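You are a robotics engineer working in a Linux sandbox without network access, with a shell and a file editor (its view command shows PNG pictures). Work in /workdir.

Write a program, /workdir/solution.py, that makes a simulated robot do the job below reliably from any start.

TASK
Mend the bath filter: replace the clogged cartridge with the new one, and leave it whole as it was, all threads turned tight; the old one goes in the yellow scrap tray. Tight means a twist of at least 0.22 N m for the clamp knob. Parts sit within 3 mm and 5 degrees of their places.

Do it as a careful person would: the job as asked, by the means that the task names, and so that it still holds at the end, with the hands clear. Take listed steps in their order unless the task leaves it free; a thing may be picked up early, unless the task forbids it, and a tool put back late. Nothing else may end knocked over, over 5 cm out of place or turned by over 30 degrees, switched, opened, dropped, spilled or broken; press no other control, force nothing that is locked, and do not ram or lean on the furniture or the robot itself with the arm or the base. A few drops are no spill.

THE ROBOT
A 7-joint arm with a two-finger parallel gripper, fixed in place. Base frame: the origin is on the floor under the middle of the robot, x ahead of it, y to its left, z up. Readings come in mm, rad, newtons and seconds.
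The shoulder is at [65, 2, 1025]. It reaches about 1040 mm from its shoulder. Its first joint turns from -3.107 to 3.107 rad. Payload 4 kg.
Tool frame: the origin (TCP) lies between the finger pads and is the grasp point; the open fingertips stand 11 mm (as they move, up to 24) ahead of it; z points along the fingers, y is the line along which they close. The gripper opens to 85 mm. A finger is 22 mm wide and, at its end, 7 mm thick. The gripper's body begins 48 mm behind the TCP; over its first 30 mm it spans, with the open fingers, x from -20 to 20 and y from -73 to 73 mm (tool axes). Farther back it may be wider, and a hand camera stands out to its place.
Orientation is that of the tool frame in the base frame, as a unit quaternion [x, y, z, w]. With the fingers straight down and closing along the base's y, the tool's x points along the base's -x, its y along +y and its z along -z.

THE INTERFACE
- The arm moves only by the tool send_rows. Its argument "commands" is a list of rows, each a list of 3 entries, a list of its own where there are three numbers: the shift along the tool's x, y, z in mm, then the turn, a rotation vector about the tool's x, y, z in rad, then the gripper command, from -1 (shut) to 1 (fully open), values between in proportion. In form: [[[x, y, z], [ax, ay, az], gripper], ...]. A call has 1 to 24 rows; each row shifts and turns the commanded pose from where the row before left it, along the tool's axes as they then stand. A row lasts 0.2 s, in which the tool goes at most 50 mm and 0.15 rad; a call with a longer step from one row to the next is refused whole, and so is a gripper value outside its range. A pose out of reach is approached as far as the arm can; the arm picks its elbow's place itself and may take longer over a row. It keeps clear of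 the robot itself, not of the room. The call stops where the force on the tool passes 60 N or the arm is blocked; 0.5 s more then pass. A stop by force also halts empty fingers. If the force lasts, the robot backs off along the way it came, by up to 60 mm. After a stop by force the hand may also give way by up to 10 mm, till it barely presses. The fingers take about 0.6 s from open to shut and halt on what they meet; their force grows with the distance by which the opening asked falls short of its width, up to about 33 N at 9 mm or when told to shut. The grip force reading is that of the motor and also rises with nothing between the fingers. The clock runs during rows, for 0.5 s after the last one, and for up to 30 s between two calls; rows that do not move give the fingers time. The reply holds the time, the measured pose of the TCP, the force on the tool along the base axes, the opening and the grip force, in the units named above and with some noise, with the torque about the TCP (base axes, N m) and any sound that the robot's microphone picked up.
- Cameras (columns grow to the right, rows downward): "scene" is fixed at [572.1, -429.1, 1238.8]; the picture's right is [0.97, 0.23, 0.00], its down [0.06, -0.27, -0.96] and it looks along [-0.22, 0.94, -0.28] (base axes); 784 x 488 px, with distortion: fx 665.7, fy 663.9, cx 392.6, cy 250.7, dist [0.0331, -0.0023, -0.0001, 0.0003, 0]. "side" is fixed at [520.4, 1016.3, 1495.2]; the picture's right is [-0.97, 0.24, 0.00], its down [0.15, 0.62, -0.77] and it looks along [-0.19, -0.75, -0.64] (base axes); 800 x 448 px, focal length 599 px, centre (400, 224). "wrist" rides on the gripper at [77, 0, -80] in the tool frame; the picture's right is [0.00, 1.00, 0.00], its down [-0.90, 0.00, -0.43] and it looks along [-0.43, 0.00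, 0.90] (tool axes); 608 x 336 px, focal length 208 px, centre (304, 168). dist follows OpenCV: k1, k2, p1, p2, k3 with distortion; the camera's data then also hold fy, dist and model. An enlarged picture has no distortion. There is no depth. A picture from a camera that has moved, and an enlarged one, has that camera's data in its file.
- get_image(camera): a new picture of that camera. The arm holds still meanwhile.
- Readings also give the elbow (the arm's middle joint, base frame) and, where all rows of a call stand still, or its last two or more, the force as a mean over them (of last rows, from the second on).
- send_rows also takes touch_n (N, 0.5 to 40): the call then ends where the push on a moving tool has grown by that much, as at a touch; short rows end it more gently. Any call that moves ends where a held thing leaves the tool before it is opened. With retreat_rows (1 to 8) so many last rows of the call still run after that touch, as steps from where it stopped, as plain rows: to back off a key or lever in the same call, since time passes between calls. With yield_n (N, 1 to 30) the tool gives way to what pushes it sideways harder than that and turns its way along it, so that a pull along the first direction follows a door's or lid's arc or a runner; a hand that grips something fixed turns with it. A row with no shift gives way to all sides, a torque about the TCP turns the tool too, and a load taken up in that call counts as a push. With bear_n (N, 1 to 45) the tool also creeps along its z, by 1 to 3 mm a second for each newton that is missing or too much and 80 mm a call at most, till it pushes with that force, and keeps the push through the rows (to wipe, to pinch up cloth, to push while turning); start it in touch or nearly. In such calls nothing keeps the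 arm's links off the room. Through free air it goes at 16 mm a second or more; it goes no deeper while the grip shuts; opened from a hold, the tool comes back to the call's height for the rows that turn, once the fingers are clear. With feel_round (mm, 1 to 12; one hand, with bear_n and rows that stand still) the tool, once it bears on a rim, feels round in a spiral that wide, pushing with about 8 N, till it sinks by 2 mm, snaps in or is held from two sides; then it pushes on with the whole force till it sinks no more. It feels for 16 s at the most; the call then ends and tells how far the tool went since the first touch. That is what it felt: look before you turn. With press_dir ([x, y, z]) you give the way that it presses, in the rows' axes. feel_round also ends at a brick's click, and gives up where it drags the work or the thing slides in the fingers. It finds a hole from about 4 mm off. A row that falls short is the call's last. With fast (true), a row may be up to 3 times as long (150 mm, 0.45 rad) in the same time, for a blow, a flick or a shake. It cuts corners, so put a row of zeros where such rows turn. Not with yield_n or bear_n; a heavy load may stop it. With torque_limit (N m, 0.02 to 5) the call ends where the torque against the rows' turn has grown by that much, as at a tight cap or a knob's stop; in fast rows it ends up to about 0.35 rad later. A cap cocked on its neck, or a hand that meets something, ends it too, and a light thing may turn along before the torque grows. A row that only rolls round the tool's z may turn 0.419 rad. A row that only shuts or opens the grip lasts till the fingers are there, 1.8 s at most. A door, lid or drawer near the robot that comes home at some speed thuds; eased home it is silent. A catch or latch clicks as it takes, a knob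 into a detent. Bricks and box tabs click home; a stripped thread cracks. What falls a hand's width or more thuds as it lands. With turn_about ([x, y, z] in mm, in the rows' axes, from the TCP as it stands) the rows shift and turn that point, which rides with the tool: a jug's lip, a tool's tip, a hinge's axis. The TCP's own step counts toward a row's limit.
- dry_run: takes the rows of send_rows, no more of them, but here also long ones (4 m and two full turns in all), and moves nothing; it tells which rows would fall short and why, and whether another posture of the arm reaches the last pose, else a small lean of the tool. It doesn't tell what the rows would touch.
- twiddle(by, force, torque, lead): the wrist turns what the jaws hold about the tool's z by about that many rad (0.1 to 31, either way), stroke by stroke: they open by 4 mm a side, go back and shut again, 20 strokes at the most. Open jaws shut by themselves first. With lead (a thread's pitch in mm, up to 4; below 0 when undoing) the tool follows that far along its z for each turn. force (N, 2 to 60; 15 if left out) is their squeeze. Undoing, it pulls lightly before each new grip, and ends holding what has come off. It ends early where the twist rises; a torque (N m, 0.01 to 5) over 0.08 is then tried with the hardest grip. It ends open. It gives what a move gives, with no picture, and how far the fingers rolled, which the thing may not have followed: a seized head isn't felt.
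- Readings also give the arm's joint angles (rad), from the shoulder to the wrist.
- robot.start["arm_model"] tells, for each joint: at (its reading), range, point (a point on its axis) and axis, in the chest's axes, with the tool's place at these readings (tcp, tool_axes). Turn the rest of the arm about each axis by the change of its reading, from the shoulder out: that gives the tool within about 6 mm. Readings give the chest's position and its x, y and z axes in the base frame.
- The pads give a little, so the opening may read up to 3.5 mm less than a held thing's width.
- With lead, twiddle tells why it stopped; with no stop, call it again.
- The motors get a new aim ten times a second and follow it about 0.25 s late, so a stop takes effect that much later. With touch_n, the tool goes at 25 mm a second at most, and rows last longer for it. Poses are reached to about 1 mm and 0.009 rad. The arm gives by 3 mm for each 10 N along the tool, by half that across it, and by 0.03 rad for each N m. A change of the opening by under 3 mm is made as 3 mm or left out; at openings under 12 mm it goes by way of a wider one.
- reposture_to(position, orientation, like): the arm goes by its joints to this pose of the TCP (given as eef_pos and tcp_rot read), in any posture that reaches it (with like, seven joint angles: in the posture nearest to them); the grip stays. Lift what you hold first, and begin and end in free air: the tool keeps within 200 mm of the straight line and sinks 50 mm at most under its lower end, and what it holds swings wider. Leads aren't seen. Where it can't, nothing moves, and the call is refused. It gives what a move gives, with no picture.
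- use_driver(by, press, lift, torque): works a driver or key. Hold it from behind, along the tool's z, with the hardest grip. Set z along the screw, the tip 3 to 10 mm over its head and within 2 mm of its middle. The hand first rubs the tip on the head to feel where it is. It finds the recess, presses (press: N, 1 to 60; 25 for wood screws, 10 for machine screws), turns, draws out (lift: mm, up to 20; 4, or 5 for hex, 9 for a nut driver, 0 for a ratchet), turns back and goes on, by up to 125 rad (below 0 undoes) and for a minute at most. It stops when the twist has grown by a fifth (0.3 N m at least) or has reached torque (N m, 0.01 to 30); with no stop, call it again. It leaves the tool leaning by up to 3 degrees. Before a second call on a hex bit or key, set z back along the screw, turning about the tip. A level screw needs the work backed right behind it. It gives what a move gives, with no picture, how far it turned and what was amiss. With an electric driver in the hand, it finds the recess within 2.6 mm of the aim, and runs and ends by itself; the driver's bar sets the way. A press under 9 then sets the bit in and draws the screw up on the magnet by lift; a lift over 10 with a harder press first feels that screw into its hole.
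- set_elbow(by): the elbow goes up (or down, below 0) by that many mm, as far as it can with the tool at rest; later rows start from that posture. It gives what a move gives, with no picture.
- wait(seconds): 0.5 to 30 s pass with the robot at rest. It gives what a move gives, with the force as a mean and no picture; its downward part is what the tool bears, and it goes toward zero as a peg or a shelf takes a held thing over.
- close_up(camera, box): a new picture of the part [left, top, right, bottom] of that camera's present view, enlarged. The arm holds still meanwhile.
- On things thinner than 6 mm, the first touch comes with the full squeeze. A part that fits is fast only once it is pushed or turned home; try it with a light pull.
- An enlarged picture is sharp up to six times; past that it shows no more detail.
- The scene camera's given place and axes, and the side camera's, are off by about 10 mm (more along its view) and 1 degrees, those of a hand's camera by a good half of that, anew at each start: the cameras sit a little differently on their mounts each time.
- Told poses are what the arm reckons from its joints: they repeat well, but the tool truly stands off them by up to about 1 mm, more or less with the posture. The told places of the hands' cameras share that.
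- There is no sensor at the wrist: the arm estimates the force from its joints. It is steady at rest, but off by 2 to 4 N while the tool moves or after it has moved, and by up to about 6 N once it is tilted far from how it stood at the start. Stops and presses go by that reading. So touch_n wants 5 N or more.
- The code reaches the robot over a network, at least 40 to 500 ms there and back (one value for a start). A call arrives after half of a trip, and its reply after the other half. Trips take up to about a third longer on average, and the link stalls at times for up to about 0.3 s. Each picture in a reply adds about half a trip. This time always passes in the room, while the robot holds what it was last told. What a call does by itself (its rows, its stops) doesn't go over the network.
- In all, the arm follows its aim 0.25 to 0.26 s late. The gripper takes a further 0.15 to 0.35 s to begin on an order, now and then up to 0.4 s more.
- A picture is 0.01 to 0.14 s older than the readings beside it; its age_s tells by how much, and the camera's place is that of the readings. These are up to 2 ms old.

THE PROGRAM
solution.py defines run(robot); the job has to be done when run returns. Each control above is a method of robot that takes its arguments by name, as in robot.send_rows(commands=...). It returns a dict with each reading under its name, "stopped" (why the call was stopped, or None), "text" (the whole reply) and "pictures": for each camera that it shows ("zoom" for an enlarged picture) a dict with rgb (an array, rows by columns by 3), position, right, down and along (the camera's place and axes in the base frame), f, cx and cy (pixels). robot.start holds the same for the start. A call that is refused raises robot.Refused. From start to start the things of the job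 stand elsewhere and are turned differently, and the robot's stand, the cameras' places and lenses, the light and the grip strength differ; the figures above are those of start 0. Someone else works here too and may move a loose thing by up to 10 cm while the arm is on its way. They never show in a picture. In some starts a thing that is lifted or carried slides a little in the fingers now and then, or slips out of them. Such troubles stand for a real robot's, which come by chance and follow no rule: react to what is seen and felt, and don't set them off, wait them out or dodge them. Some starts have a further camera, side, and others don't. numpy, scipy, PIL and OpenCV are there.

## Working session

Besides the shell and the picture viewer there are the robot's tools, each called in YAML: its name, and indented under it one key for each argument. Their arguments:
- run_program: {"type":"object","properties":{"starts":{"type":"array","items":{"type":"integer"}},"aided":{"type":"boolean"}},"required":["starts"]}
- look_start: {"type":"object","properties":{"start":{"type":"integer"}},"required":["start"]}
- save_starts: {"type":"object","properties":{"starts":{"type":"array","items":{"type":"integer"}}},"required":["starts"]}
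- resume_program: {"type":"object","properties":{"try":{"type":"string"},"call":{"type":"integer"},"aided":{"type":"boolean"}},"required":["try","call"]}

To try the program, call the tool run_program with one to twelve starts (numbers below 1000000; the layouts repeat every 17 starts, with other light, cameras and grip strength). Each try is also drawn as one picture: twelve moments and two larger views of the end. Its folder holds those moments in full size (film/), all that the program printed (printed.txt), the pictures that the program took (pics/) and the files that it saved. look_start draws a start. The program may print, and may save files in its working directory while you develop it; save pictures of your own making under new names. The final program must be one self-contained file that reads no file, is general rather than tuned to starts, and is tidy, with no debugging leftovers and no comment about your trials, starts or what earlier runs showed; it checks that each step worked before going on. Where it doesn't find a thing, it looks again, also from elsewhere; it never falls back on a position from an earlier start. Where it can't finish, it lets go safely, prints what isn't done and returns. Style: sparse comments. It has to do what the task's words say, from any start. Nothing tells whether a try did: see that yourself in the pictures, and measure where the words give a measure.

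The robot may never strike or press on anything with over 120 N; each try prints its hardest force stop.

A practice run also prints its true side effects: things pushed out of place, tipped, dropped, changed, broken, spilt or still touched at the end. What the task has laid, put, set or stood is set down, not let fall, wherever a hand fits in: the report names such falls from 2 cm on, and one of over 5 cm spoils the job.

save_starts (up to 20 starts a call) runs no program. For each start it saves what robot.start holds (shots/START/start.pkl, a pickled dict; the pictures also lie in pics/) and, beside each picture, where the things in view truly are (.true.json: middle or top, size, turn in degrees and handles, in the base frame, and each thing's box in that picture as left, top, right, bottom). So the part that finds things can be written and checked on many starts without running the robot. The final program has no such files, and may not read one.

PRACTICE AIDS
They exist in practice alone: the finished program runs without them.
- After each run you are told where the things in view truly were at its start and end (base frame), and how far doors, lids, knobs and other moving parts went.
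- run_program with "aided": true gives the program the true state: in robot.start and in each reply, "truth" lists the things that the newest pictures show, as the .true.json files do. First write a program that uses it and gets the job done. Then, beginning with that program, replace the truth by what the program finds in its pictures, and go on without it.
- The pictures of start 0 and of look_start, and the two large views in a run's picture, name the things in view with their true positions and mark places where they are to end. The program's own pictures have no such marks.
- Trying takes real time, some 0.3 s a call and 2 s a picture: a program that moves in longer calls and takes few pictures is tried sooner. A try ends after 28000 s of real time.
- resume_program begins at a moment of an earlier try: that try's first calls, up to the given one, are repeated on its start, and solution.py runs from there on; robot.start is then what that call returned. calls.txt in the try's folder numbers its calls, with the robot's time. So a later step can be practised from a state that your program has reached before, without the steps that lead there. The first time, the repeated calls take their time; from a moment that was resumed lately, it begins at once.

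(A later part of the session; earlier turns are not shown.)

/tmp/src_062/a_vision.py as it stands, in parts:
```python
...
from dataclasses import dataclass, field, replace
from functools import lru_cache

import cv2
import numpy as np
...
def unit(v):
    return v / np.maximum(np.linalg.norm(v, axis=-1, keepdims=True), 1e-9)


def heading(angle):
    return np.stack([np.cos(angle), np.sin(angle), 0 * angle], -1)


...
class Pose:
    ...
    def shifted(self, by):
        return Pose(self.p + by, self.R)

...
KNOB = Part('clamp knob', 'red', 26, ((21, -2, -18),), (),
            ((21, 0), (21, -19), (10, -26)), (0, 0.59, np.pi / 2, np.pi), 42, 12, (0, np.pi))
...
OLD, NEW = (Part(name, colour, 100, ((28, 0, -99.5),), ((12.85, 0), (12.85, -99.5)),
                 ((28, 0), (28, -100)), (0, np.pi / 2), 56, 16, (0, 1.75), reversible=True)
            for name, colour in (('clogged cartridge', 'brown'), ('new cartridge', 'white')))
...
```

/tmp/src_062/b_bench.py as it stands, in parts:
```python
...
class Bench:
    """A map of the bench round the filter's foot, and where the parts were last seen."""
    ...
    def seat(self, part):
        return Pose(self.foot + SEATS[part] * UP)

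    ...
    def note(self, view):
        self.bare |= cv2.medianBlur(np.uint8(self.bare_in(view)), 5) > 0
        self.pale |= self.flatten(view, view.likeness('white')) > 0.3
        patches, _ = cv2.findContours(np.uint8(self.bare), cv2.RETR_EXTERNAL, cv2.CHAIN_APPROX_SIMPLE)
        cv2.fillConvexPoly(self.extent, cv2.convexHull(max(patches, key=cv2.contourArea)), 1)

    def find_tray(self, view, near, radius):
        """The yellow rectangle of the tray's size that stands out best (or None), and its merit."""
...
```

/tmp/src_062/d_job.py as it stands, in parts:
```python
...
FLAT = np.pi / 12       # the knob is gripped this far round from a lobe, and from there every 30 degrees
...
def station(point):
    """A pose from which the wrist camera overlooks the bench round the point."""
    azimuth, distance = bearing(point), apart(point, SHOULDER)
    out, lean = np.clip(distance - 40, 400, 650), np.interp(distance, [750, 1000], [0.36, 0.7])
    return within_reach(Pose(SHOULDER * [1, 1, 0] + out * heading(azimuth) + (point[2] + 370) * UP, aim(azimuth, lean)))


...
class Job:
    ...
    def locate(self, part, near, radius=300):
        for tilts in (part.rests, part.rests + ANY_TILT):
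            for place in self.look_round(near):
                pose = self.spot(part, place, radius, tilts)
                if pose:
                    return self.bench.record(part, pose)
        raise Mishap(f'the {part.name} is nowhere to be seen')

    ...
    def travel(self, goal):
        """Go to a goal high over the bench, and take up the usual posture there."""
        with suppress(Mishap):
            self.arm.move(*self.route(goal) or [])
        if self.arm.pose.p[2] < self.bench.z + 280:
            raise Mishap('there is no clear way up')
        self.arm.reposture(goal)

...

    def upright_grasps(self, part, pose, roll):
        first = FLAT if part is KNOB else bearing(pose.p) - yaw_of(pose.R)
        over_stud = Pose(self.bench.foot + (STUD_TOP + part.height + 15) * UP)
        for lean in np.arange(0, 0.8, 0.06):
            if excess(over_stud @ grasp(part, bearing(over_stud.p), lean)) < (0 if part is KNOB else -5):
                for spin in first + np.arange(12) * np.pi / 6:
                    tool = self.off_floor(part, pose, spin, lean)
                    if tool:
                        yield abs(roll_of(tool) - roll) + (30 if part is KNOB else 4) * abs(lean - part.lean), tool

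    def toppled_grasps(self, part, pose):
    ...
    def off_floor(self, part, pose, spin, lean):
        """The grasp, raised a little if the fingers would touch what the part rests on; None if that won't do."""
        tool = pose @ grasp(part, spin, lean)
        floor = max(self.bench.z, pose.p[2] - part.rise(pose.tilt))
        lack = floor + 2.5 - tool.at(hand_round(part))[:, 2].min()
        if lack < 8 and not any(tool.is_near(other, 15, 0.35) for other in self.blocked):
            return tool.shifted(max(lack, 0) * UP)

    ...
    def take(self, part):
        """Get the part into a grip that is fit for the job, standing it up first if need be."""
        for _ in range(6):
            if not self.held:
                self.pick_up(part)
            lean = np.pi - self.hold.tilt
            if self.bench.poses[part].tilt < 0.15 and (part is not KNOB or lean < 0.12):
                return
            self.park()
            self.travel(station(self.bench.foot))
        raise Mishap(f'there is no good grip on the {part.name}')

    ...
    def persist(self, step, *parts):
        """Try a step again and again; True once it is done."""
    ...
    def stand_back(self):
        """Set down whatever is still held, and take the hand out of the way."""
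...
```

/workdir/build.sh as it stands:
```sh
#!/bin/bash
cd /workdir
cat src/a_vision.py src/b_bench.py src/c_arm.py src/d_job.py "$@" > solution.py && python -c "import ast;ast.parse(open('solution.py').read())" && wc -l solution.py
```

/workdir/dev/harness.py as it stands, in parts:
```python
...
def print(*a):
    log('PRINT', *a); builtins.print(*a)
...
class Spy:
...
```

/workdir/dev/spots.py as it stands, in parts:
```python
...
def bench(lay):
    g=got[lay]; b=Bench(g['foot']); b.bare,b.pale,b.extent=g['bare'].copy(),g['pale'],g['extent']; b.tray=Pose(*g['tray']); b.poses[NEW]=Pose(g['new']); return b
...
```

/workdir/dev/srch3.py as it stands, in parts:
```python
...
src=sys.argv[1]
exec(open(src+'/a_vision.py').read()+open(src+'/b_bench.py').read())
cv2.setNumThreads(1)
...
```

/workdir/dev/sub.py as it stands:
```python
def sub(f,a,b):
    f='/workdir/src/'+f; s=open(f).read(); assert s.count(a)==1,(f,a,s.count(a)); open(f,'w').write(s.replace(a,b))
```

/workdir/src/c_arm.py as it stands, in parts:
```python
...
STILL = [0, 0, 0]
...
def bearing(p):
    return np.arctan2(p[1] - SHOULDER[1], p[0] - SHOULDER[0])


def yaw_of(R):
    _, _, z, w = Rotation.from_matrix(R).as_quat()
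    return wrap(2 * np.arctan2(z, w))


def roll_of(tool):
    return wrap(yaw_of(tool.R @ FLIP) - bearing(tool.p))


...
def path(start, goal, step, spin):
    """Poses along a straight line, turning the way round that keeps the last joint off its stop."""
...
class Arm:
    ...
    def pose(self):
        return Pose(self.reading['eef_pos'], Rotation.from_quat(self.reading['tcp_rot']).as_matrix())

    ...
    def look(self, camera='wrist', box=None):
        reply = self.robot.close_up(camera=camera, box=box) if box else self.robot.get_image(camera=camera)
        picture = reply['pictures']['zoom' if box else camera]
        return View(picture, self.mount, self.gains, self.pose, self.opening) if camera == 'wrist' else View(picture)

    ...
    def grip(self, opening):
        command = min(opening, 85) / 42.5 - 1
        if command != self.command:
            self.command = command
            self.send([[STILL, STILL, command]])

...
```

```bash
cd /workdir; awk '/^start_thread/{f=1} f' runs/062_start1419/log.txt | grep -v "pic[0-9]" | cut -c1-190 | tail -75; grep -ho "'name': 'clamp knob', 'centre': [^}]*" runs/0[3-6]*/log.txt | grep "941.0\]" | sed "s/.*'yaw': \([-0-9.]*\).*/\1/" | sort -n | uniq -c | tr '\n' ';'
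```

```text
   #428 send 1  t 713.3 [494.7, 452.8, 958.4] F [1.0, -1.7, 1.4] -0.22 o 56.8 0.0 j [0.7, 0.9, -0.3, 0.8, 0.3, 1.5, -1.6] e 1296 
   #429 send 8  t 717.2 [494.8, 452.3, 955.9] F [1.3, -0.8, 1.3] -0.04 o 56.8 0.0 j [0.5, 1.0, -1.0, 0.8, 0.8, 1.6, 1.2] e 1250 
 -> inspect clamp knob P[494.7, 452.5, 956.4]/0.6 ERR [-0.3, 0.4, 0.4] tilt 0 yaw -54.0 m1.00c1.00 m1.00c1.00 m1.00c1.00
   #431 send 1  t 718.9 [495.0, 452.6, 958.0] F [0.8, -1.0, 1.5] -0.11 o 56.8 0.0 j [0.5, 1.0, -1.0, 0.8, 0.8, 1.6, 1.3] e 1253 
   #432 send 1  t 720.1 [493.1, 452.7, 957.8] F [0.9, -1.2, 1.9] -0.19 o 56.8 0.0 j [0.5, 1.0, -1.0, 0.8, 0.8, 1.6, 1.3] e 1251 
   #433 send 1  t 722.2 [494.0, 453.3, 958.0] F [2.3, 1.9, 2.2] -0.13 o 40.3 24.1 j [0.5, 1.0, -1.0, 0.8, 0.8, 1.6, 1.3] e 1252 
 -> seize_knob None 1.42 
   #434 send 3  t 723.7 [494.0, 453.2, 958.0] F [2.4, 1.9, 6.1] -0.11 o 40.3 23.3 j [0.5, 1.0, -1.0, 0.8, 0.8, 1.6, 1.3] e 1251 
   #435 send 24 {'torque_limit': 0.45} t 729.4 [494.9, 453.4, 957.9] F [3.5, 0.3, 5.0] -0.12 o 40.3 23.7 j [0.6, 1.0, -0.8, 0.8, 0.6, 1.5, -0.0] e 1272 
BASE ([494.0, 452.0, 850.0], -45.0)
   #436 send 24 {'torque_limit': 0.45} t 735.1 [495.0, 452.6, 957.4] F [2.3, -1.5, 5.5] -0.14 o 40.3 23.5 j [0.6, 0.9, -0.5, 0.8, 0.4, 1.5, -1.4] e 1291 
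   #437 send 5 {'torque_limit': 0.45} t 737.1 [494.9, 452.5, 957.3] F [2.6, -1.5, 4.1] -0.11 o 40.3 24.0 j [0.6, 0.9, -0.5, 0.8, 0.3, 1.5, -1.6] e 1293 
seize_knob 1.57
   #438 send 1  t 738.6 [493.4, 452.5, 955.4] F [0.5, -1.2, 1.4] -0.15 o 56.8 0.1 j [0.6, 0.9, -0.5, 0.8, 0.3, 1.5, -1.6] e 1292 
   #439 send 8  t 742.5 [494.0, 452.6, 955.3] F [1.5, -2.2, 1.5] -0.02 o 56.8 0.0 j [0.5, 1.0, -1.0, 0.8, 0.8, 1.6, 1.2] e 1252 
 -> inspect clamp knob P[495.0, 452.3, 955.6]/0.6 ERR [1.0, 0.2, 0.6] tilt 0 yaw 126.0 m1.00c1.00 m1.00c1.00 m1.00c1.00
   #441 send 1  t 744.2 [493.7, 452.8, 956.9] F [1.4, -2.4, 1.3] -0.13 o 56.8 0.0 j [0.5, 1.0, -1.0, 0.8, 0.8, 1.6, 1.3] e 1249 
   #442 send 1  t 745.4 [496.0, 452.0, 957.2] F [1.1, -2.3, 1.3] -0.23 o 56.8 0.1 j [0.5, 1.0, -1.0, 0.8, 0.8, 1.6, 1.3] e 1250 
BASE ([495.0, 452.0, 850.0], -45.0)
   #443 send 1  t 747.6 [496.0, 451.7, 957.2] F [1.3, -2.2, 1.6] -0.23 o 40.3 23.4 j [0.5, 1.0, -1.0, 0.8, 0.8, 1.6, 1.3] e 1250 
 -> seize_knob None 0.61 
   #444 send 3  t 749.3 [496.0, 451.7, 957.2] F [0.8, -2.9, 5.9] -0.22 o 40.3 23.6 j [0.5, 1.0, -1.0, 0.8, 0.8, 1.6, 1.3] e 1250 
   #445 send 24 {'torque_limit': 0.45} t 757.4 [493.6, 451.3, 957.2] F [-3.2, -6.0, 6.7] -0.15 o 40.3 23.8 j [0.5, 1.0, -0.8, 0.8, 0.6, 1.5, -0.0] e 1271 
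BASE ([495.0, 453.0, 850.0], -45.0)
   #446 send 24 {'torque_limit': 0.45} t 763.5 [492.9, 453.8, 956.6] F [-3.8, -1.2, 3.6] -0.09 o 40.3 24.1 j [0.6, 0.9, -0.5, 0.8, 0.4, 1.5, -1.4] e 1288 
   #447 send 5 {'torque_limit': 0.45} t 765.4 [493.2, 454.3, 956.5] F [-3.5, -1.6, 4.3] -0.11 o 40.3 24.0 j [0.6, 0.9, -0.5, 0.8, 0.4, 1.5, -1.7] e 1289 
seize_knob 1.57
   #448 send 1  t 767.4 [493.2, 454.3, 956.6] F [0.9, -2.7, 1.4] -0.09 o 56.8 0.2 j [0.6, 0.9, -0.5, 0.8, 0.4, 1.5, -1.7] e 1290 
   #449 send 8  t 771.4 [496.5, 451.7, 954.1] F [1.4, -1.1, 2.2] -0.16 o 56.8 0.0 j [0.5, 1.0, -1.0, 0.8, 0.8, 1.6, 1.2] e 1250 
 -> inspect clamp knob P[494.6, 452.1, 955.0]/0.7 ERR [-0.3, -1.0, 1.0] tilt 0 yaw -53.0 m1.00c1.00 m1.00c1.00 m1.00c1.00
   #451 send 1  t 773.2 [494.7, 452.1, 956.4] F [0.4, -1.7, 1.7] -0.18 o 56.8 0.1 j [0.5, 1.0, -1.1, 0.8, 0.9, 1.6, 1.3] e 1244 
   #452 send 1  t 774.3 [494.7, 452.3, 956.9] F [0.7, -1.6, 1.7] -0.11 o 56.8 0.1 j [0.5, 1.0, -1.1, 0.8, 0.9, 1.6, 1.3] e 1245 
   #453 send 1  t 776.3 [494.9, 452.8, 956.9] F [2.7, 0.7, 1.3] -0.26 o 40.3 23.9 j [0.5, 1.0, -1.1, 0.8, 0.9, 1.6, 1.3] e 1246 
 -> seize_knob None 0.04 
   #454 send 3  t 777.9 [494.9, 452.7, 956.9] F [2.5, 0.3, 4.9] -0.25 o 40.3 24.1 j [0.5, 1.0, -1.1, 0.8, 0.9, 1.6, 1.3] e 1247 
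   #455 send 24 {'torque_limit': 0.45} t 785.2 [494.3, 452.7, 956.6] F [3.0, -0.9, 6.4] -0.06 o 40.3 23.5 j [0.5, 1.0, -0.8, 0.8, 0.6, 1.5, -0.1] e 1269 
   #456 send 24 {'torque_limit': 0.45} t 791.8 [494.2, 453.2, 956.7] F [0.8, -1.4, 4.5] -0.47 o 40.3 23.9 j [0.6, 0.9, -0.6, 0.8, 0.5, 1.5, -1.3] e 1284 stopped in row 24: the torque grew by
turn_tight
seize_knob 1.00
   #457 send 1  t 793.4 [494.2, 453.2, 956.6] F [1.5, -1.6, 2.1] -0.15 o 57.1 0.1 j [0.6, 0.9, -0.6, 0.8, 0.5, 1.5, -1.3] e 1284 
   #458 send 6  t 796.5 [494.0, 453.2, 956.7] F [0.7, -2.0, 1.3] -0.13 o 56.8 0.0 j [0.5, 1.0, -1.0, 0.8, 0.8, 1.6, 0.6] e 1250 
 -> inspect clamp knob P[494.6, 452.1, 954.8]/0.5 ERR [-0.4, -1.0, 0.8] tilt 0 yaw 148.0 m1.00c1.00 m1.00c1.00 m0.99c0.99
   #460 send 1  t 798.2 [494.9, 452.1, 955.8] F [0.8, -2.2, 1.5] -0.1 o 56.8 0.0 j [0.5, 1.0, -1.0, 0.8, 0.8, 1.6, 0.6] e 1250 
   #461 send 1  t 799.3 [494.8, 452.0, 956.8] F [0.9, -2.4, 1.4] -0.17 o 56.8 0.0 j [0.5, 1.0, -1.0, 0.8, 0.8, 1.6, 0.6] e 1250 
   #462 send 1  t 801.4 [494.7, 452.0, 956.7] F [1.0, -1.2, 1.1] -0.11 o 40.3 24.1 j [0.5, 1.0, -1.0, 0.8, 0.8, 1.6, 0.6] e 1250 
 -> seize_knob None -0.18 
   #463 send 3  t 803.0 [494.7, 452.0, 956.5] F [1.4, -2.5, 4.6] -0.35 o 40.3 23.9 j [0.5, 1.0, -1.0, 0.8, 0.8, 1.6, 0.6] e 1250 
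   #464 send 3  t 804.5 [494.7, 452.0, 956.3] F [1.5, -2.2, 5.9] 0.13 o 40.9 23.7 j [0.5, 1.0, -1.0, 0.8, 0.8, 1.6, 0.6] e 1251 
 -> inspect clamp knob P[494.5, 452.1, 954.8]/0.4 ERR [-0.6, -1.0, 0.8] tilt 0 yaw 145.0 m1.00c1.00 m0.99c0.99 m0.97c0.98
   #466 send 3  t 806.7 [494.6, 452.1, 956.1] F [1.9, -2.8, 5.4] 0.31 o 40.9 23.7 j [0.5, 1.0, -1.0, 0.8, 0.8, 1.6, 0.5] e 1253 
 -> inspect clamp knob P[494.5, 452.1, 954.7]/0.5 ERR [-0.6, -0.9, 0.7] tilt 0 yaw 141.0 m0.99c0.99 m0.97c0.98 m0.96c0.98
   #468 send 3  t 808.9 [494.4, 452.8, 955.7] F [1.4, -1.5, 5.9] 0.27 o 41.2 23.6 j [0.5, 1.0, -1.0, 0.8, 0.8, 1.6, 0.4] e 1254 
 -> inspect clamp knob P[494.3, 452.1, 955.1]/0.5 ERR [-0.7, -0.8, 1.1] tilt 0 yaw 138.0 m0.97c0.98 m0.96c0.98 m0.95c0.99
   #470 send 3  t 811.1 [494.5, 452.8, 955.1] F [2.9, -1.1, 4.8] 0.42 o 41.7 23.8 j [0.5, 1.0, -1.0, 0.8, 0.8, 1.6, 0.3] e 1255 
 -> inspect clamp knob P[494.5, 452.1, 954.6]/0.5 ERR [-0.5, -1.0, 0.6] tilt 0 yaw 138.0 m0.96c0.98 m0.95c0.99 m0.97c1.00
 -> turn_tight None True 
   #472 send 1  t 813.9 [494.4, 452.8, 954.9] F [0.6, -1.8, 2.1] -0.11 o 63.6 0.0 j [0.5, 1.0, -1.0, 0.8, 0.8, 1.6, 0.3] e 1255 
   #473 send 3  t 815.4 [494.6, 452.3, 994.3] F [0.4, -1.6, 1.1] -0.06 o 63.6 0.1 j [0.5, 1.0, -0.9, 0.7, 0.7, 1.7, 0.3] e 1265 
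 -> inspect clamp knob P[494.3, 452.3, 954.7]/0.3 ERR [-0.8, -0.7, 0.7] tilt 0 yaw 138.0 m0.95c0.99 m0.97c1.00 m1.00c1.00
scrap clogged cartridge
is_scrapped clogged cartridge
locate_tray [290.53, 600.93, 760.98]
   #475 send 8  t 818.6 [276.3, 563.0, 1131.5] F [1.3, -1.0, 1.2] -0.06 o 63.6 0.1 j [0.7, 0.6, -1.0, 1.1, 0.6, 1.4, -0.4] e 1372 
   #476 send 1  t 819.7 [276.6, 563.7, 1130.2] F [0.7, -1.4, 1.2] -0.07 o 63.6 0.1 j [0.7, 0.6, -1.0, 1.1, 0.6, 1.4, -0.4] e 1372 
   #477 repo 0 {'position': [276.4354844720121, 563.4959624252051, 1130.9752951701153]} t 823.4 [276.2, 563.5, 1131.0] F [2.0, -2.2, 1.0] -0.1 o 63.6 0.1 j [1.2, 0.4, -0.0, 1.1, 0.0, 1.3, 0.
   #478 send 1  t 825.1 [276.6, 563.3, 1131.1] F [2.0, -2.3, 1.2] -0.07 o 85.1 0.0 j [1.2, 0.4, -0.0, 1.1, 0.0, 1.3, 0.0] e 1405 
 -> inspect clogged cartridge P[285.9, 601.5, 866.3]/0.5 ERR [-1.3, 0.9, 2.3] tilt 0 yaw -24.0 m0.97c1.00 m1.00c1.00 m1.00c1.00
 -> is_scrapped clogged cartridge True 
stand_back
   #481 send 6  t 828.8 [466.5, 422.8, 1131.4] F [1.0, -1.1, 0.5] -0.05 o 85.1 0.0 j [0.9, 0.4, 0.1, 1.1, -0.1, 1.2, 0.0] e 1412 
   #482 send 1  t 829.9 [467.1, 423.9, 1131.4] F [1.2, -1.2, 0.7] -0.12 o 85.1 0.1 j [0.9, 0.4, 0.1, 1.1, -0.0, 1.2, 0.0] e 1412 
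   #483 repo 0 {'position': [466.89084575895595, 423.35544152723935, 1130.9752951701153]} t 831.4 [466.7, 423.7, 1131.4] F [1.8, -1.6, 0.6] 0.01 o 85.1 0.1 j [0.8, 0.4, -0.0, 1.1, 0.0, 1.2, 
   #484 send 1  t 832.5 [466.9, 423.5, 1131.4] F [1.8, -1.7, 0.6] 0.02 o 85.1 0.1 j [0.8, 0.4, -0.0, 1.1, 0.0, 1.2, 0.0] e 1412 
PRINT The filter is mended.
END {'new cartridge': {'name': 'new cartridge', 'centre': [494.0, 452.0, 854.0], 'size': [56.0, 56.0, 100.0], 'yaw': -180.0, 'tilt': 0, 'foot_top_z': [804.0, 904.0]}, 'filter bowl': {'name':
      1 -115.0;      1 -110.0;      1 -95.0;      1 -92.0;      1 -91.0;      2 -89.0;      1 -82.0;      1 -80.0;      1 -76.0;      2 -74.0;      1 -73.0;      2 -72.0;      3 -71.0;      2 -70.0;      4 -68.0;      3 -67.0;      5 -65.0;      3 -64.0;      4 -63.0;      4 -62.0;      7 -61.0;      4 -60.0;      4 -59.0;      4 -58.0;      7 -57.0;      5 -56.0;      4 -55.0;      2 -54.0;      5 -53.0;      3 -52.0;      3 -51.0;      4 -50.0;      2 -49.0;      1 -48.0;      1 -47.0;      3 -46.0;      1 -45.0;      1 -44.0;      1 -43.0;      1 -33.0;      1 -18.0;      1 -16.0;      1 0.0;      1 9.0;      1 38.0;      1 45.0;      1 76.0;      1 93.0;      1 107.0;      1 112.0;      1 114.0;      1 115.0;      1 116.0;      1 122.0;      2 124.0;      1 126.0;      1 130.0;      1 133.0;      1 138.0;
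```

```bash
cd /workdir; python - <<'E'
import sys; sys.path.insert(0,'dev')
from sub import sub
sub('a_vision.py', "from functools import lru_cache\n", "from functools import lru_cache\nfrom itertools import product\n")
sub('d_job.py', """    def upright_grasps(self, part, pose, roll):
        first = FLAT if part is KNOB else bearing(pose.p) - yaw_of(pose.R)
""", """    def upright_grasps(self, part, pose, roll):
        \"\"\"Grasps from above; the low knob needs one off its middle if it stands close by a wall.\"\"\"
        first = FLAT if part is KNOB else bearing(pose.p) - yaw_of(pose.R)
        variants = [(0, 0)] + list(product((0, FLAT), (-6, 6))) * (part is KNOB)
""")
sub('d_job.py', """                for spin in first + np.arange(12) * np.pi / 6:
                    tool = self.off_floor(part, pose, spin, lean)
                    if tool:
                        yield abs(roll_of(tool) - roll) + (30 if part is KNOB else 4) * abs(lean - part.lean), tool
""", """                for spin, (twist, aside) in product(first + np.arange(12) * np.pi / 6, variants):
                    tool = self.off_floor(part, pose, spin + twist, lean)
                    if tool:
                        effort = abs(roll_of(tool) - roll) + (30 if part is KNOB else 4) * abs(lean - part.lean)
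                        yield effort + abs(aside), tool.shifted(aside * unit(tool.R[:, 0] * [1, 1, 0]))
""")
sub('d_job.py', """            lean = np.pi - self.hold.tilt
            if self.bench.poses[part].tilt < 0.15 and (part is not KNOB or lean < 0.12):
""", """            square = self.hold.tilt > np.pi - 0.12 and abs(self.hold.p[0]) < 4.5
            if self.bench.poses[part].tilt < 0.15 and (part is not KNOB or square):
""")
E
grep -n "FOOT" runs/062_start1416/log.txt | cut -c1-200; sed -n 388,392p runs/062_start1416/calls.txt; grep -n "inspect clogged" runs/062_start1416/log.txt | tail -1 | cut -c1-120
grep -h "check_hold clamp knob" -B3 runs/062*/log.txt | head -20 | cut -c1-160
```

```text
40:FOOT [459.9, 346.4, 760.2] mount [-0.85, -1.907, -4.075, 0.0, 0.008, -0.011] gains [1.0, 1.037, 1.051] ERR [0.9, -0.6, 0.2] tilt 0 yaw -45.0
388 499.4 s send_rows
389 500.6 s send_rows
390 500.8 s close_up
391 502.2 s send_rows
392 503.2 s send_rows
501: -> inspect clogged cartridge P[232.2, 582.0, 865.0]/0.1 ERR [1.3, 0.1, 1.0] tilt 180 yaw 36.0 m0.51c0.99 m0.99c0.99
 -> knob_is_free None True 
lift clamp knob
   #163 pic36 {'camera': 'wrist', 'box': [194, 160, 396, 271]}
 -> check_hold clamp knob P[460.8, 276.0, 968.8]/0.5 ERR [-0.2, -0.9, 2.8] tilt 0 yaw -42.0 m1.00c1.00 m1.00c1.00 m0.00c1.00
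   #164 send 1  t 216.3 [459.8, 276.7, 982.9] F [-2.1, -0.3, -2.0] 0.14 o 40.3 42.6 j [-0.1, 0.9, -1.4, 1.4, 0.9, 1.6, 0.8] e 1293 
secure
   #165 pic37 {'camera': 'wrist', 'box': [195, 162, 397, 273]}
 -> check_hold clamp knob P[460.5, 275.7, 981.1]/0.5 ERR [-0.5, -1.2, 3.1] tilt 0 yaw -42.0 m0.94c1.00 m0.95c1.00 m0.00c1.00
--
   #168 send 8 {'touch_n': 12} t 226.7 [632.1, 227.0, 825.3] F [0.0, -1.5, 0.3] 0.36 o 40.3 42.6 j [0.0, 1.1, -0.9, 1.1, 0.8, 1.3, -0.5] e 1217 
 -> carry clamp knob P[631.2, 228.0, 788.8]/0.0 ERR [-0.8, 2.0, -31.2] tilt 1 yaw -143.0
   #169 pic38 {'camera': 'wrist', 'box': [195, 162, 397, 273]}
 -> check_hold clamp knob P[631.5, 226.3, 823.9]/1.0 ERR [-0.3, 0.4, 2.9] tilt 1 yaw -143.0 m0.91c1.00 m0.90c1.00 m0.57c1.00
--
   #171 send 1  t 228.6 [632.1, 228.2, 824.9] F [-0.9, 0.3, -1.3] 0.3 o 40.3 42.6 j [0.0, 1.1, -0.9, 1.1, 0.8, 1.3, -0.4] e 1213 
   #172 send 2 {'touch_n': 8} t 230.1 [631.5, 228.8, 802.2] F [-1.4, -0.9, 1.4] 0.26 o 40.3 42.3 j [0.0, 1.1, -0.9, 1.1, 0.8, 1.3, -0.5] e 1205 
   #173 pic39 {'camera': 'wrist', 'box': [195, 161, 398, 273]}
 -> check_hold clamp knob P[631.0, 228.1, 801.2]/0.5 ERR [-0.9, 0.1, 3.2] tilt 1 yaw -143.0 m0.91c1.00 m0.91c1.00 m0.00c1.00
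--
touch_down P[631.2, 228.0, 788.8]/0.0 5
```

```bash
cd /workdir; cat > /tmp/r1416.py <<'E'


def run(robot):
    spy = Spy(robot)
    spy.start = dict(spy.send_rows(commands=[[STILL, STILL, 0.35]])); spy.start['pictures'] = spy.get_image(camera='wrist')['pictures']
    job = Job(spy); b = job.bench = Bench(np.array([459.9, 346.4, 760.2])); job.arm.mount = np.array([-0.85, -1.907, -4.075, 0.0, 0.008, -0.011]); job.arm.gains = np.array([1.0, 1.037, 1.051])
    job.arm.command = 0.35
    b.poses.update({OLD: Pose([232.2, 582.0, 865.0]), NEW: b.seat(NEW), KNOB: Pose([191.87, 670.39, 786.45])})
    across = heading(bearing(b.foot) + np.pi / 2); trays = []
    for side in (0, 230, -230):
        job.travel(station(b.foot + side * across)); job.arm.grip(85); view = job.arm.look(); b.note(view); trays.append(b.find_tray(view, b.foot, 550))
    b.tray = max(trays, key=lambda f: f[1])[0]
    job.locate(KNOB, b.poses[KNOB].p)
    try: print(job.persist(job.refit_knob, KNOB)); job.stand_back()
    except Exception: builtins.print(traceback.format_exc()[-800:])
E
./build.sh dev/harness.py /tmp/r1416.py
```

```text
1521 solution.py
```

resume_program:
  try: "062_start1416"
  call: 390
  aided: true

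```text
start 1416: the program ran to its end; ended at 835 s after 212 calls; force stops 0; side effects: none; picture: runs/063_start1416/film.png
truly, at the start (base frame, mm): new cartridge middle [614.0, 275.0, 810.0], turned 28.0 degrees; filter bowl middle [459.0, 347.0, 862.0], turned -45.0 degrees; clamp knob middle [459.0, 347.0, 941.0], turned -45.0 degrees; clogged cartridge middle [459.0, 347.0, 854.0], turned -45.0 degrees; yellow scrap tray top [279.0, 533.0, 764.0], turned -50.0 degrees
truly, at the end (base frame, mm): new cartridge middle [460.0, 347.0, 854.0], turned 43.0 degrees; filter bowl middle [459.0, 347.0, 862.0], turned -44.0 degrees; clamp knob middle [460.0, 347.0, 941.0], turned -87.0 degrees; clogged cartridge middle [231.0, 582.0, 814.0], turned 36.0 degrees; yellow scrap tray top [233.0, 582.0, 764.0], turned -52.0 degrees; filter base middle [460.0, 347.0, 850.0], turned -45.0 degrees
True
```

```bash
cd /workdir; awk '/^refit_knob/{f=1} f' runs/063_start1416/log.txt | cut -c1-200 | head -70
```

```text
refit_knob clamp knob
take clamp knob
approach clamp knob
   #24 send 1  t 536.3 [184.6, 631.0, 1130.1] F [1.0, -1.5, 0.6] -0.2 o 63.4 0.0 j [1.5, 0.6, 0.3, 0.9, -0.2, 1.3, 0.1] e 1381 
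   #25 dry every row is in reach
   #26 send 7  t 538.9 [187.1, 663.7, 960.7] F [1.5, -1.1, 0.0] -0.05 o 63.4 0.0 j [1.4, 1.0, 0.1, 0.4, -0.1, 1.7, 0.8] e 1241 
   #27 send 1  t 539.8 [188.5, 675.9, 926.6] F [1.0, -1.9, 1.4] -0.06 o 63.4 0.0 j [1.4, 1.1, 0.1, 0.4, -0.1, 1.6, 0.8] e 1217 
   #28 send 6 {'touch_n': 12} t 544.8 [188.9, 674.1, 815.1] F [-0.8, -1.5, -0.7] 0.07 o 63.4 0.1 j [1.4, 1.1, 0.1, 0.7, -0.1, 1.3, 0.8] e 1199 
   #29 pic7 {'camera': 'wrist', 'box': [221, 153, 387, 244]}
 -> inspect clamp knob P[191.6, 670.5, 786.6]/1.2 ERR [0.5, -0.2, 0.6] tilt 0 yaw -86.0 m0.57c1.00 m0.70c1.00 m1.00c1.00
   #30 send 1  t 546.0 [188.6, 675.5, 820.9] F [1.1, -1.7, 0.0] -0.07 o 63.4 0.0 j [1.4, 1.1, 0.1, 0.7, -0.1, 1.4, 0.8] e 1200 
   #31 send 1  t 546.9 [188.6, 675.8, 820.1] F [0.2, -1.9, 1.5] -0.11 o 63.4 0.0 j [1.4, 1.1, 0.1, 0.7, -0.1, 1.3, 0.8] e 1203 
   #32 pic8 {'camera': 'wrist', 'box': [221, 153, 383, 242]}
 -> inspect clamp knob P[191.5, 670.5, 786.5]/1.7 ERR [0.3, -0.1, 0.5] tilt 0 yaw -86.0 m0.70c1.00 m1.00c1.00 m1.00c1.00
   #33 send 2 {'touch_n': 8} t 549.1 [187.9, 675.0, 787.6] F [1.0, -2.5, 0.1] -0.15 o 63.4 0.1 j [1.4, 1.2, 0.1, 0.7, -0.1, 1.3, 0.8] e 1191 
   #34 pic9 {'camera': 'wrist', 'box': [204, 172, 404, 282]}
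 -> inspect clamp knob P[191.2, 670.5, 786.1]/0.7 ERR [0.2, -0.3, 0.1] tilt 0 yaw -86.0 m1.00c1.00 m1.00c1.00 m1.00c1.00
   #35 send 1  t 550.4 [187.9, 676.4, 788.7] F [1.1, -1.9, -0.2] -0.25 o 63.4 0.0 j [1.4, 1.2, 0.1, 0.7, -0.1, 1.3, 0.8] e 1187 
   #36 send 1  t 551.2 [187.9, 675.2, 787.4] F [1.0, -1.2, 0.1] -0.24 o 63.4 0.1 j [1.4, 1.2, 0.1, 0.7, -0.1, 1.3, 0.8] e 1188 
   #37 send 1  t 553.3 [187.8, 675.4, 787.7] F [1.0, -1.0, 0.1] -0.24 o 41.9 40.4 j [1.4, 1.2, 0.1, 0.7, -0.1, 1.3, 0.8] e 1188 
lift clamp knob
   #38 pic10 {'camera': 'wrist', 'box': [204, 172, 403, 282]}
 -> check_hold clamp knob P[191.3, 670.6, 786.5]/0.5 ERR [1.3, -0.3, 0.5] tilt 0 yaw -86.0 m1.00c1.00 m1.00c1.00 m0.00c1.00
   #39 send 2  t 554.8 [187.7, 675.4, 813.3] F [1.7, -1.0, -0.5] -0.16 o 41.9 40.2 j [1.4, 1.1, 0.1, 0.7, -0.1, 1.3, 0.8] e 1199 
secure
   #40 pic11 {'camera': 'wrist', 'box': [204, 172, 403, 283]}
 -> check_hold clamp knob P[190.9, 670.5, 811.4]/0.3 ERR [0.9, -0.5, 0.4] tilt 0 yaw -86.0 m0.99c0.99 m0.99c0.99 m0.00c0.99
park
carry ([631.9, 294.4, 760.2] [555.9, 194.4, 760.2] [603.9, 238.4, 760.2]) 35 (P[0.0, 0.0, 26.0]/0.0 P[3.6, -6.3, 27.5]/33.8) 0.00
   #41 dry every row is in reach
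   #42 send 3  t 556.9 [187.4, 674.6, 922.1] F [1.2, -0.2, -0.2] -0.09 o 41.9 40.6 j [1.4, 1.1, 0.1, 0.4, -0.1, 1.6, 0.8] e 1219 
secure
   #43 pic12 {'camera': 'wrist', 'box': [203, 172, 402, 282]}
 -> check_hold clamp knob P[191.2, 669.7, 921.4]/0.4 ERR [0.3, -0.2, 0.4] tilt 0 yaw -86.0 m0.87c0.89 m0.87c0.89 m0.00c0.95
   #44 send 2  t 558.4 [184.2, 658.7, 973.8] F [1.0, -0.6, -0.7] -0.06 o 41.9 40.9 j [1.4, 1.0, 0.1, 0.4, -0.1, 1.7, 0.8] e 1247 
secure
   #45 pic13 {'camera': 'wrist', 'box': [204, 173, 404, 284]}
 -> check_hold clamp knob P[187.9, 653.8, 972.0]/0.9 ERR [0.9, 0.0, 0.0] tilt 0 yaw -86.0 m0.88c0.91 m0.88c0.91 m0.00c0.92
   #46 send 15  t 562.5 [637.4, 297.6, 972.4] F [0.0, -0.9, -0.2] -0.04 o 41.9 40.7 j [0.6, 0.9, 0.4, 0.6, -0.4, 1.6, 0.2] e 1271 
   #47 send 8 {'touch_n': 12} t 569.2 [637.7, 296.4, 822.3] F [1.8, -0.6, 0.8] -0.06 o 41.9 40.0 j [0.6, 1.0, 0.4, 0.9, -0.4, 1.3, 0.2] e 1234 
 -> carry clamp knob P[631.9, 294.4, 786.2]/0.0 ERR [-0.1, 0.4, -34.8] tilt 1 yaw 178.0
   #48 pic14 {'camera': 'wrist', 'box': [204, 172, 403, 282]}
 -> check_hold clamp knob P[632.2, 293.9, 821.1]/0.8 ERR [0.3, -0.2, 0.1] tilt 1 yaw 178.0 m0.99c1.00 m0.99c1.00 m0.00c1.00
   #49 send 1  t 570.5 [637.6, 296.8, 822.6] F [0.7, -1.1, 0.1] -0.04 o 41.9 40.4 j [0.6, 1.0, 0.4, 0.9, -0.4, 1.2, 0.2] e 1236 
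   #50 send 1  t 571.4 [637.9, 297.0, 823.1] F [0.5, -1.0, 0.6] 0.01 o 41.9 40.8 j [0.6, 1.0, 0.4, 0.9, -0.4, 1.3, 0.2] e 1235 
   #51 send 2 {'touch_n': 8} t 573.0 [636.9, 296.0, 798.8] F [1.9, -1.1, -0.6] -0.19 o 41.9 40.8 j [0.6, 1.1, 0.4, 1.0, -0.4, 1.2, 0.2] e 1228 
   #52 pic15 {'camera': 'wrist', 'box': [203, 173, 402, 283]}
 -> check_hold clamp knob P[631.2, 294.0, 797.8]/0.5 ERR [0.3, -0.1, 0.8] tilt 0 yaw 178.0 m0.97c1.00 m0.97c1.00 m0.53c1.00
   #53 send 1  t 574.3 [637.5, 296.3, 799.3] F [1.4, -1.2, -0.8] -0.12 o 41.9 40.5 j [0.6, 1.1, 0.4, 0.9, -0.4, 1.2, 0.2] e 1225 
   #54 send 1  t 575.2 [637.4, 296.5, 799.7] F [0.8, -0.3, -0.3] -0.16 o 41.9 41.0 j [0.6, 1.1, 0.4, 0.9, -0.4, 1.2, 0.2] e 1226 
touch_down P[631.9, 294.4, 786.2]/0.0 5
   #55 send 1 {'touch_n': 6} t 576.8 [637.9, 297.3, 787.9] F [1.3, -0.5, 0.9] -0.08 o 41.9 40.9 j [0.6, 1.1, 0.4, 1.0, -0.4, 1.2, 0.2] e 1220 stopped in row 1: the force on the tool changed by as much
   #56 pic16 {'camera': 'wrist', 'box': [202, 173, 402, 283]}
 -> check_hold clamp knob P[632.6, 295.2, 786.6]/0.4 ERR [-0.5, 0.3, 0.6] tilt 1 yaw 178.0 m0.97c1.00 m0.97c1.00 m0.56c1.00
 -> touch_down clamp knob True 
release
   #57 send 1  t 578.5 [638.0, 297.3, 787.9] F [1.5, -0.4, 0.6] -0.08 o 63.7 0.1 j [0.6, 1.1, 0.4, 1.0, -0.4, 1.2, 0.2] e 1220 
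   #58 send 3  t 580.0 [638.1, 296.8, 827.7] F [0.9, -1.2, 0.1] -0.11 o 63.7 0.1 j [0.6, 1.0, 0.4, 0.9, -0.4, 1.3, 0.2] e 1237 
   #59 pic17 {'camera': 'wrist', 'box': [225, 148, 380, 234]}
 -> inspect clamp knob P[632.1, 295.1, 786.3]/0.6 ERR [0.2, 0.1, 0.3] tilt 0 yaw 178.0 m0.97c1.00 m0.56c1.00 m1.00c1.00
   #60 send 4  t 581.8 [638.1, 296.2, 960.2] F [1.0, -1.5, -0.7] -0.02 o 63.7 0.2 j [0.6, 0.9, 0.4, 0.7, -0.4, 1.6, 0.2] e 1270 
   #61 send 7  t 583.9 [429.1, 319.6, 1129.3] F [0.1, -1.6, -1.1] 0.05 o 63.7 0.1 j [1.0, 0.2, 0.4, 1.5, -0.1, 1.1, 0.1] e 1440 
   #62 send 1  t 584.8 [430.0, 320.5, 1131.3] F [1.7, -2.4, 0.3] 0.11 o 63.7 0.0 j [1.0, 0.2, 0.4, 1.5, -0.1, 1.2, 0.1] e 1439 
   #63 repo 0 {'position': [429.753939108587, 320.10903172701285, 1130.2]} t 587.3 [429.9, 319.8, 1129.7] F [1.9, -3.7, 0.6] 0.08 o 63.7 0.1 j [0.5, 0.2, -0.2, 1.5, 0.1, 1.1, -0.0] e 1439 
   #64 send 1  t 588.2 [429.7, 320.5, 1130.5] F [1.1, -3.6, 0.2] 0.02 o 63.7 0.1 j [0.5, 0.2, -0.2, 1.5, 0.0, 1.1, -0.0] e 1440 
approach clamp knob
   #65 dry every row is in reach
   #66 send 7  t 590.7 [631.8, 295.0, 959.9] F [1.6, -0.7, -1.1] 0.02 o 63.7 0.0 j [0.5, 0.9, -0.0, 0.7, 0.0, 1.5, -0.3] e 1287 
   #67 send 7 {'touch_n': 12} t 597.0 [631.4, 296.0, 818.9] F [2.0, 0.0, 1.1] 0.05 o 63.7 0.1 j [0.5, 1.0, -0.0, 1.0, 0.0, 1.1, -0.3] e 1254 
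   #68 pic18 {'camera': 'wrist', 'box': [221, 146, 387, 237]}
```

```bash
cd /workdir; ./build.sh; awk 'length>120' solution.py; python -m pyflakes solution.py 2>&1 | head; grep -n "open(\|truth\|pickle" solution.py; cp -r src /tmp/src_064; md5sum solution.py
```

```text
1430 solution.py
python3.13: No module named pyflakes
ce7512871d554ce340c3829480085bfd  solution.py
```

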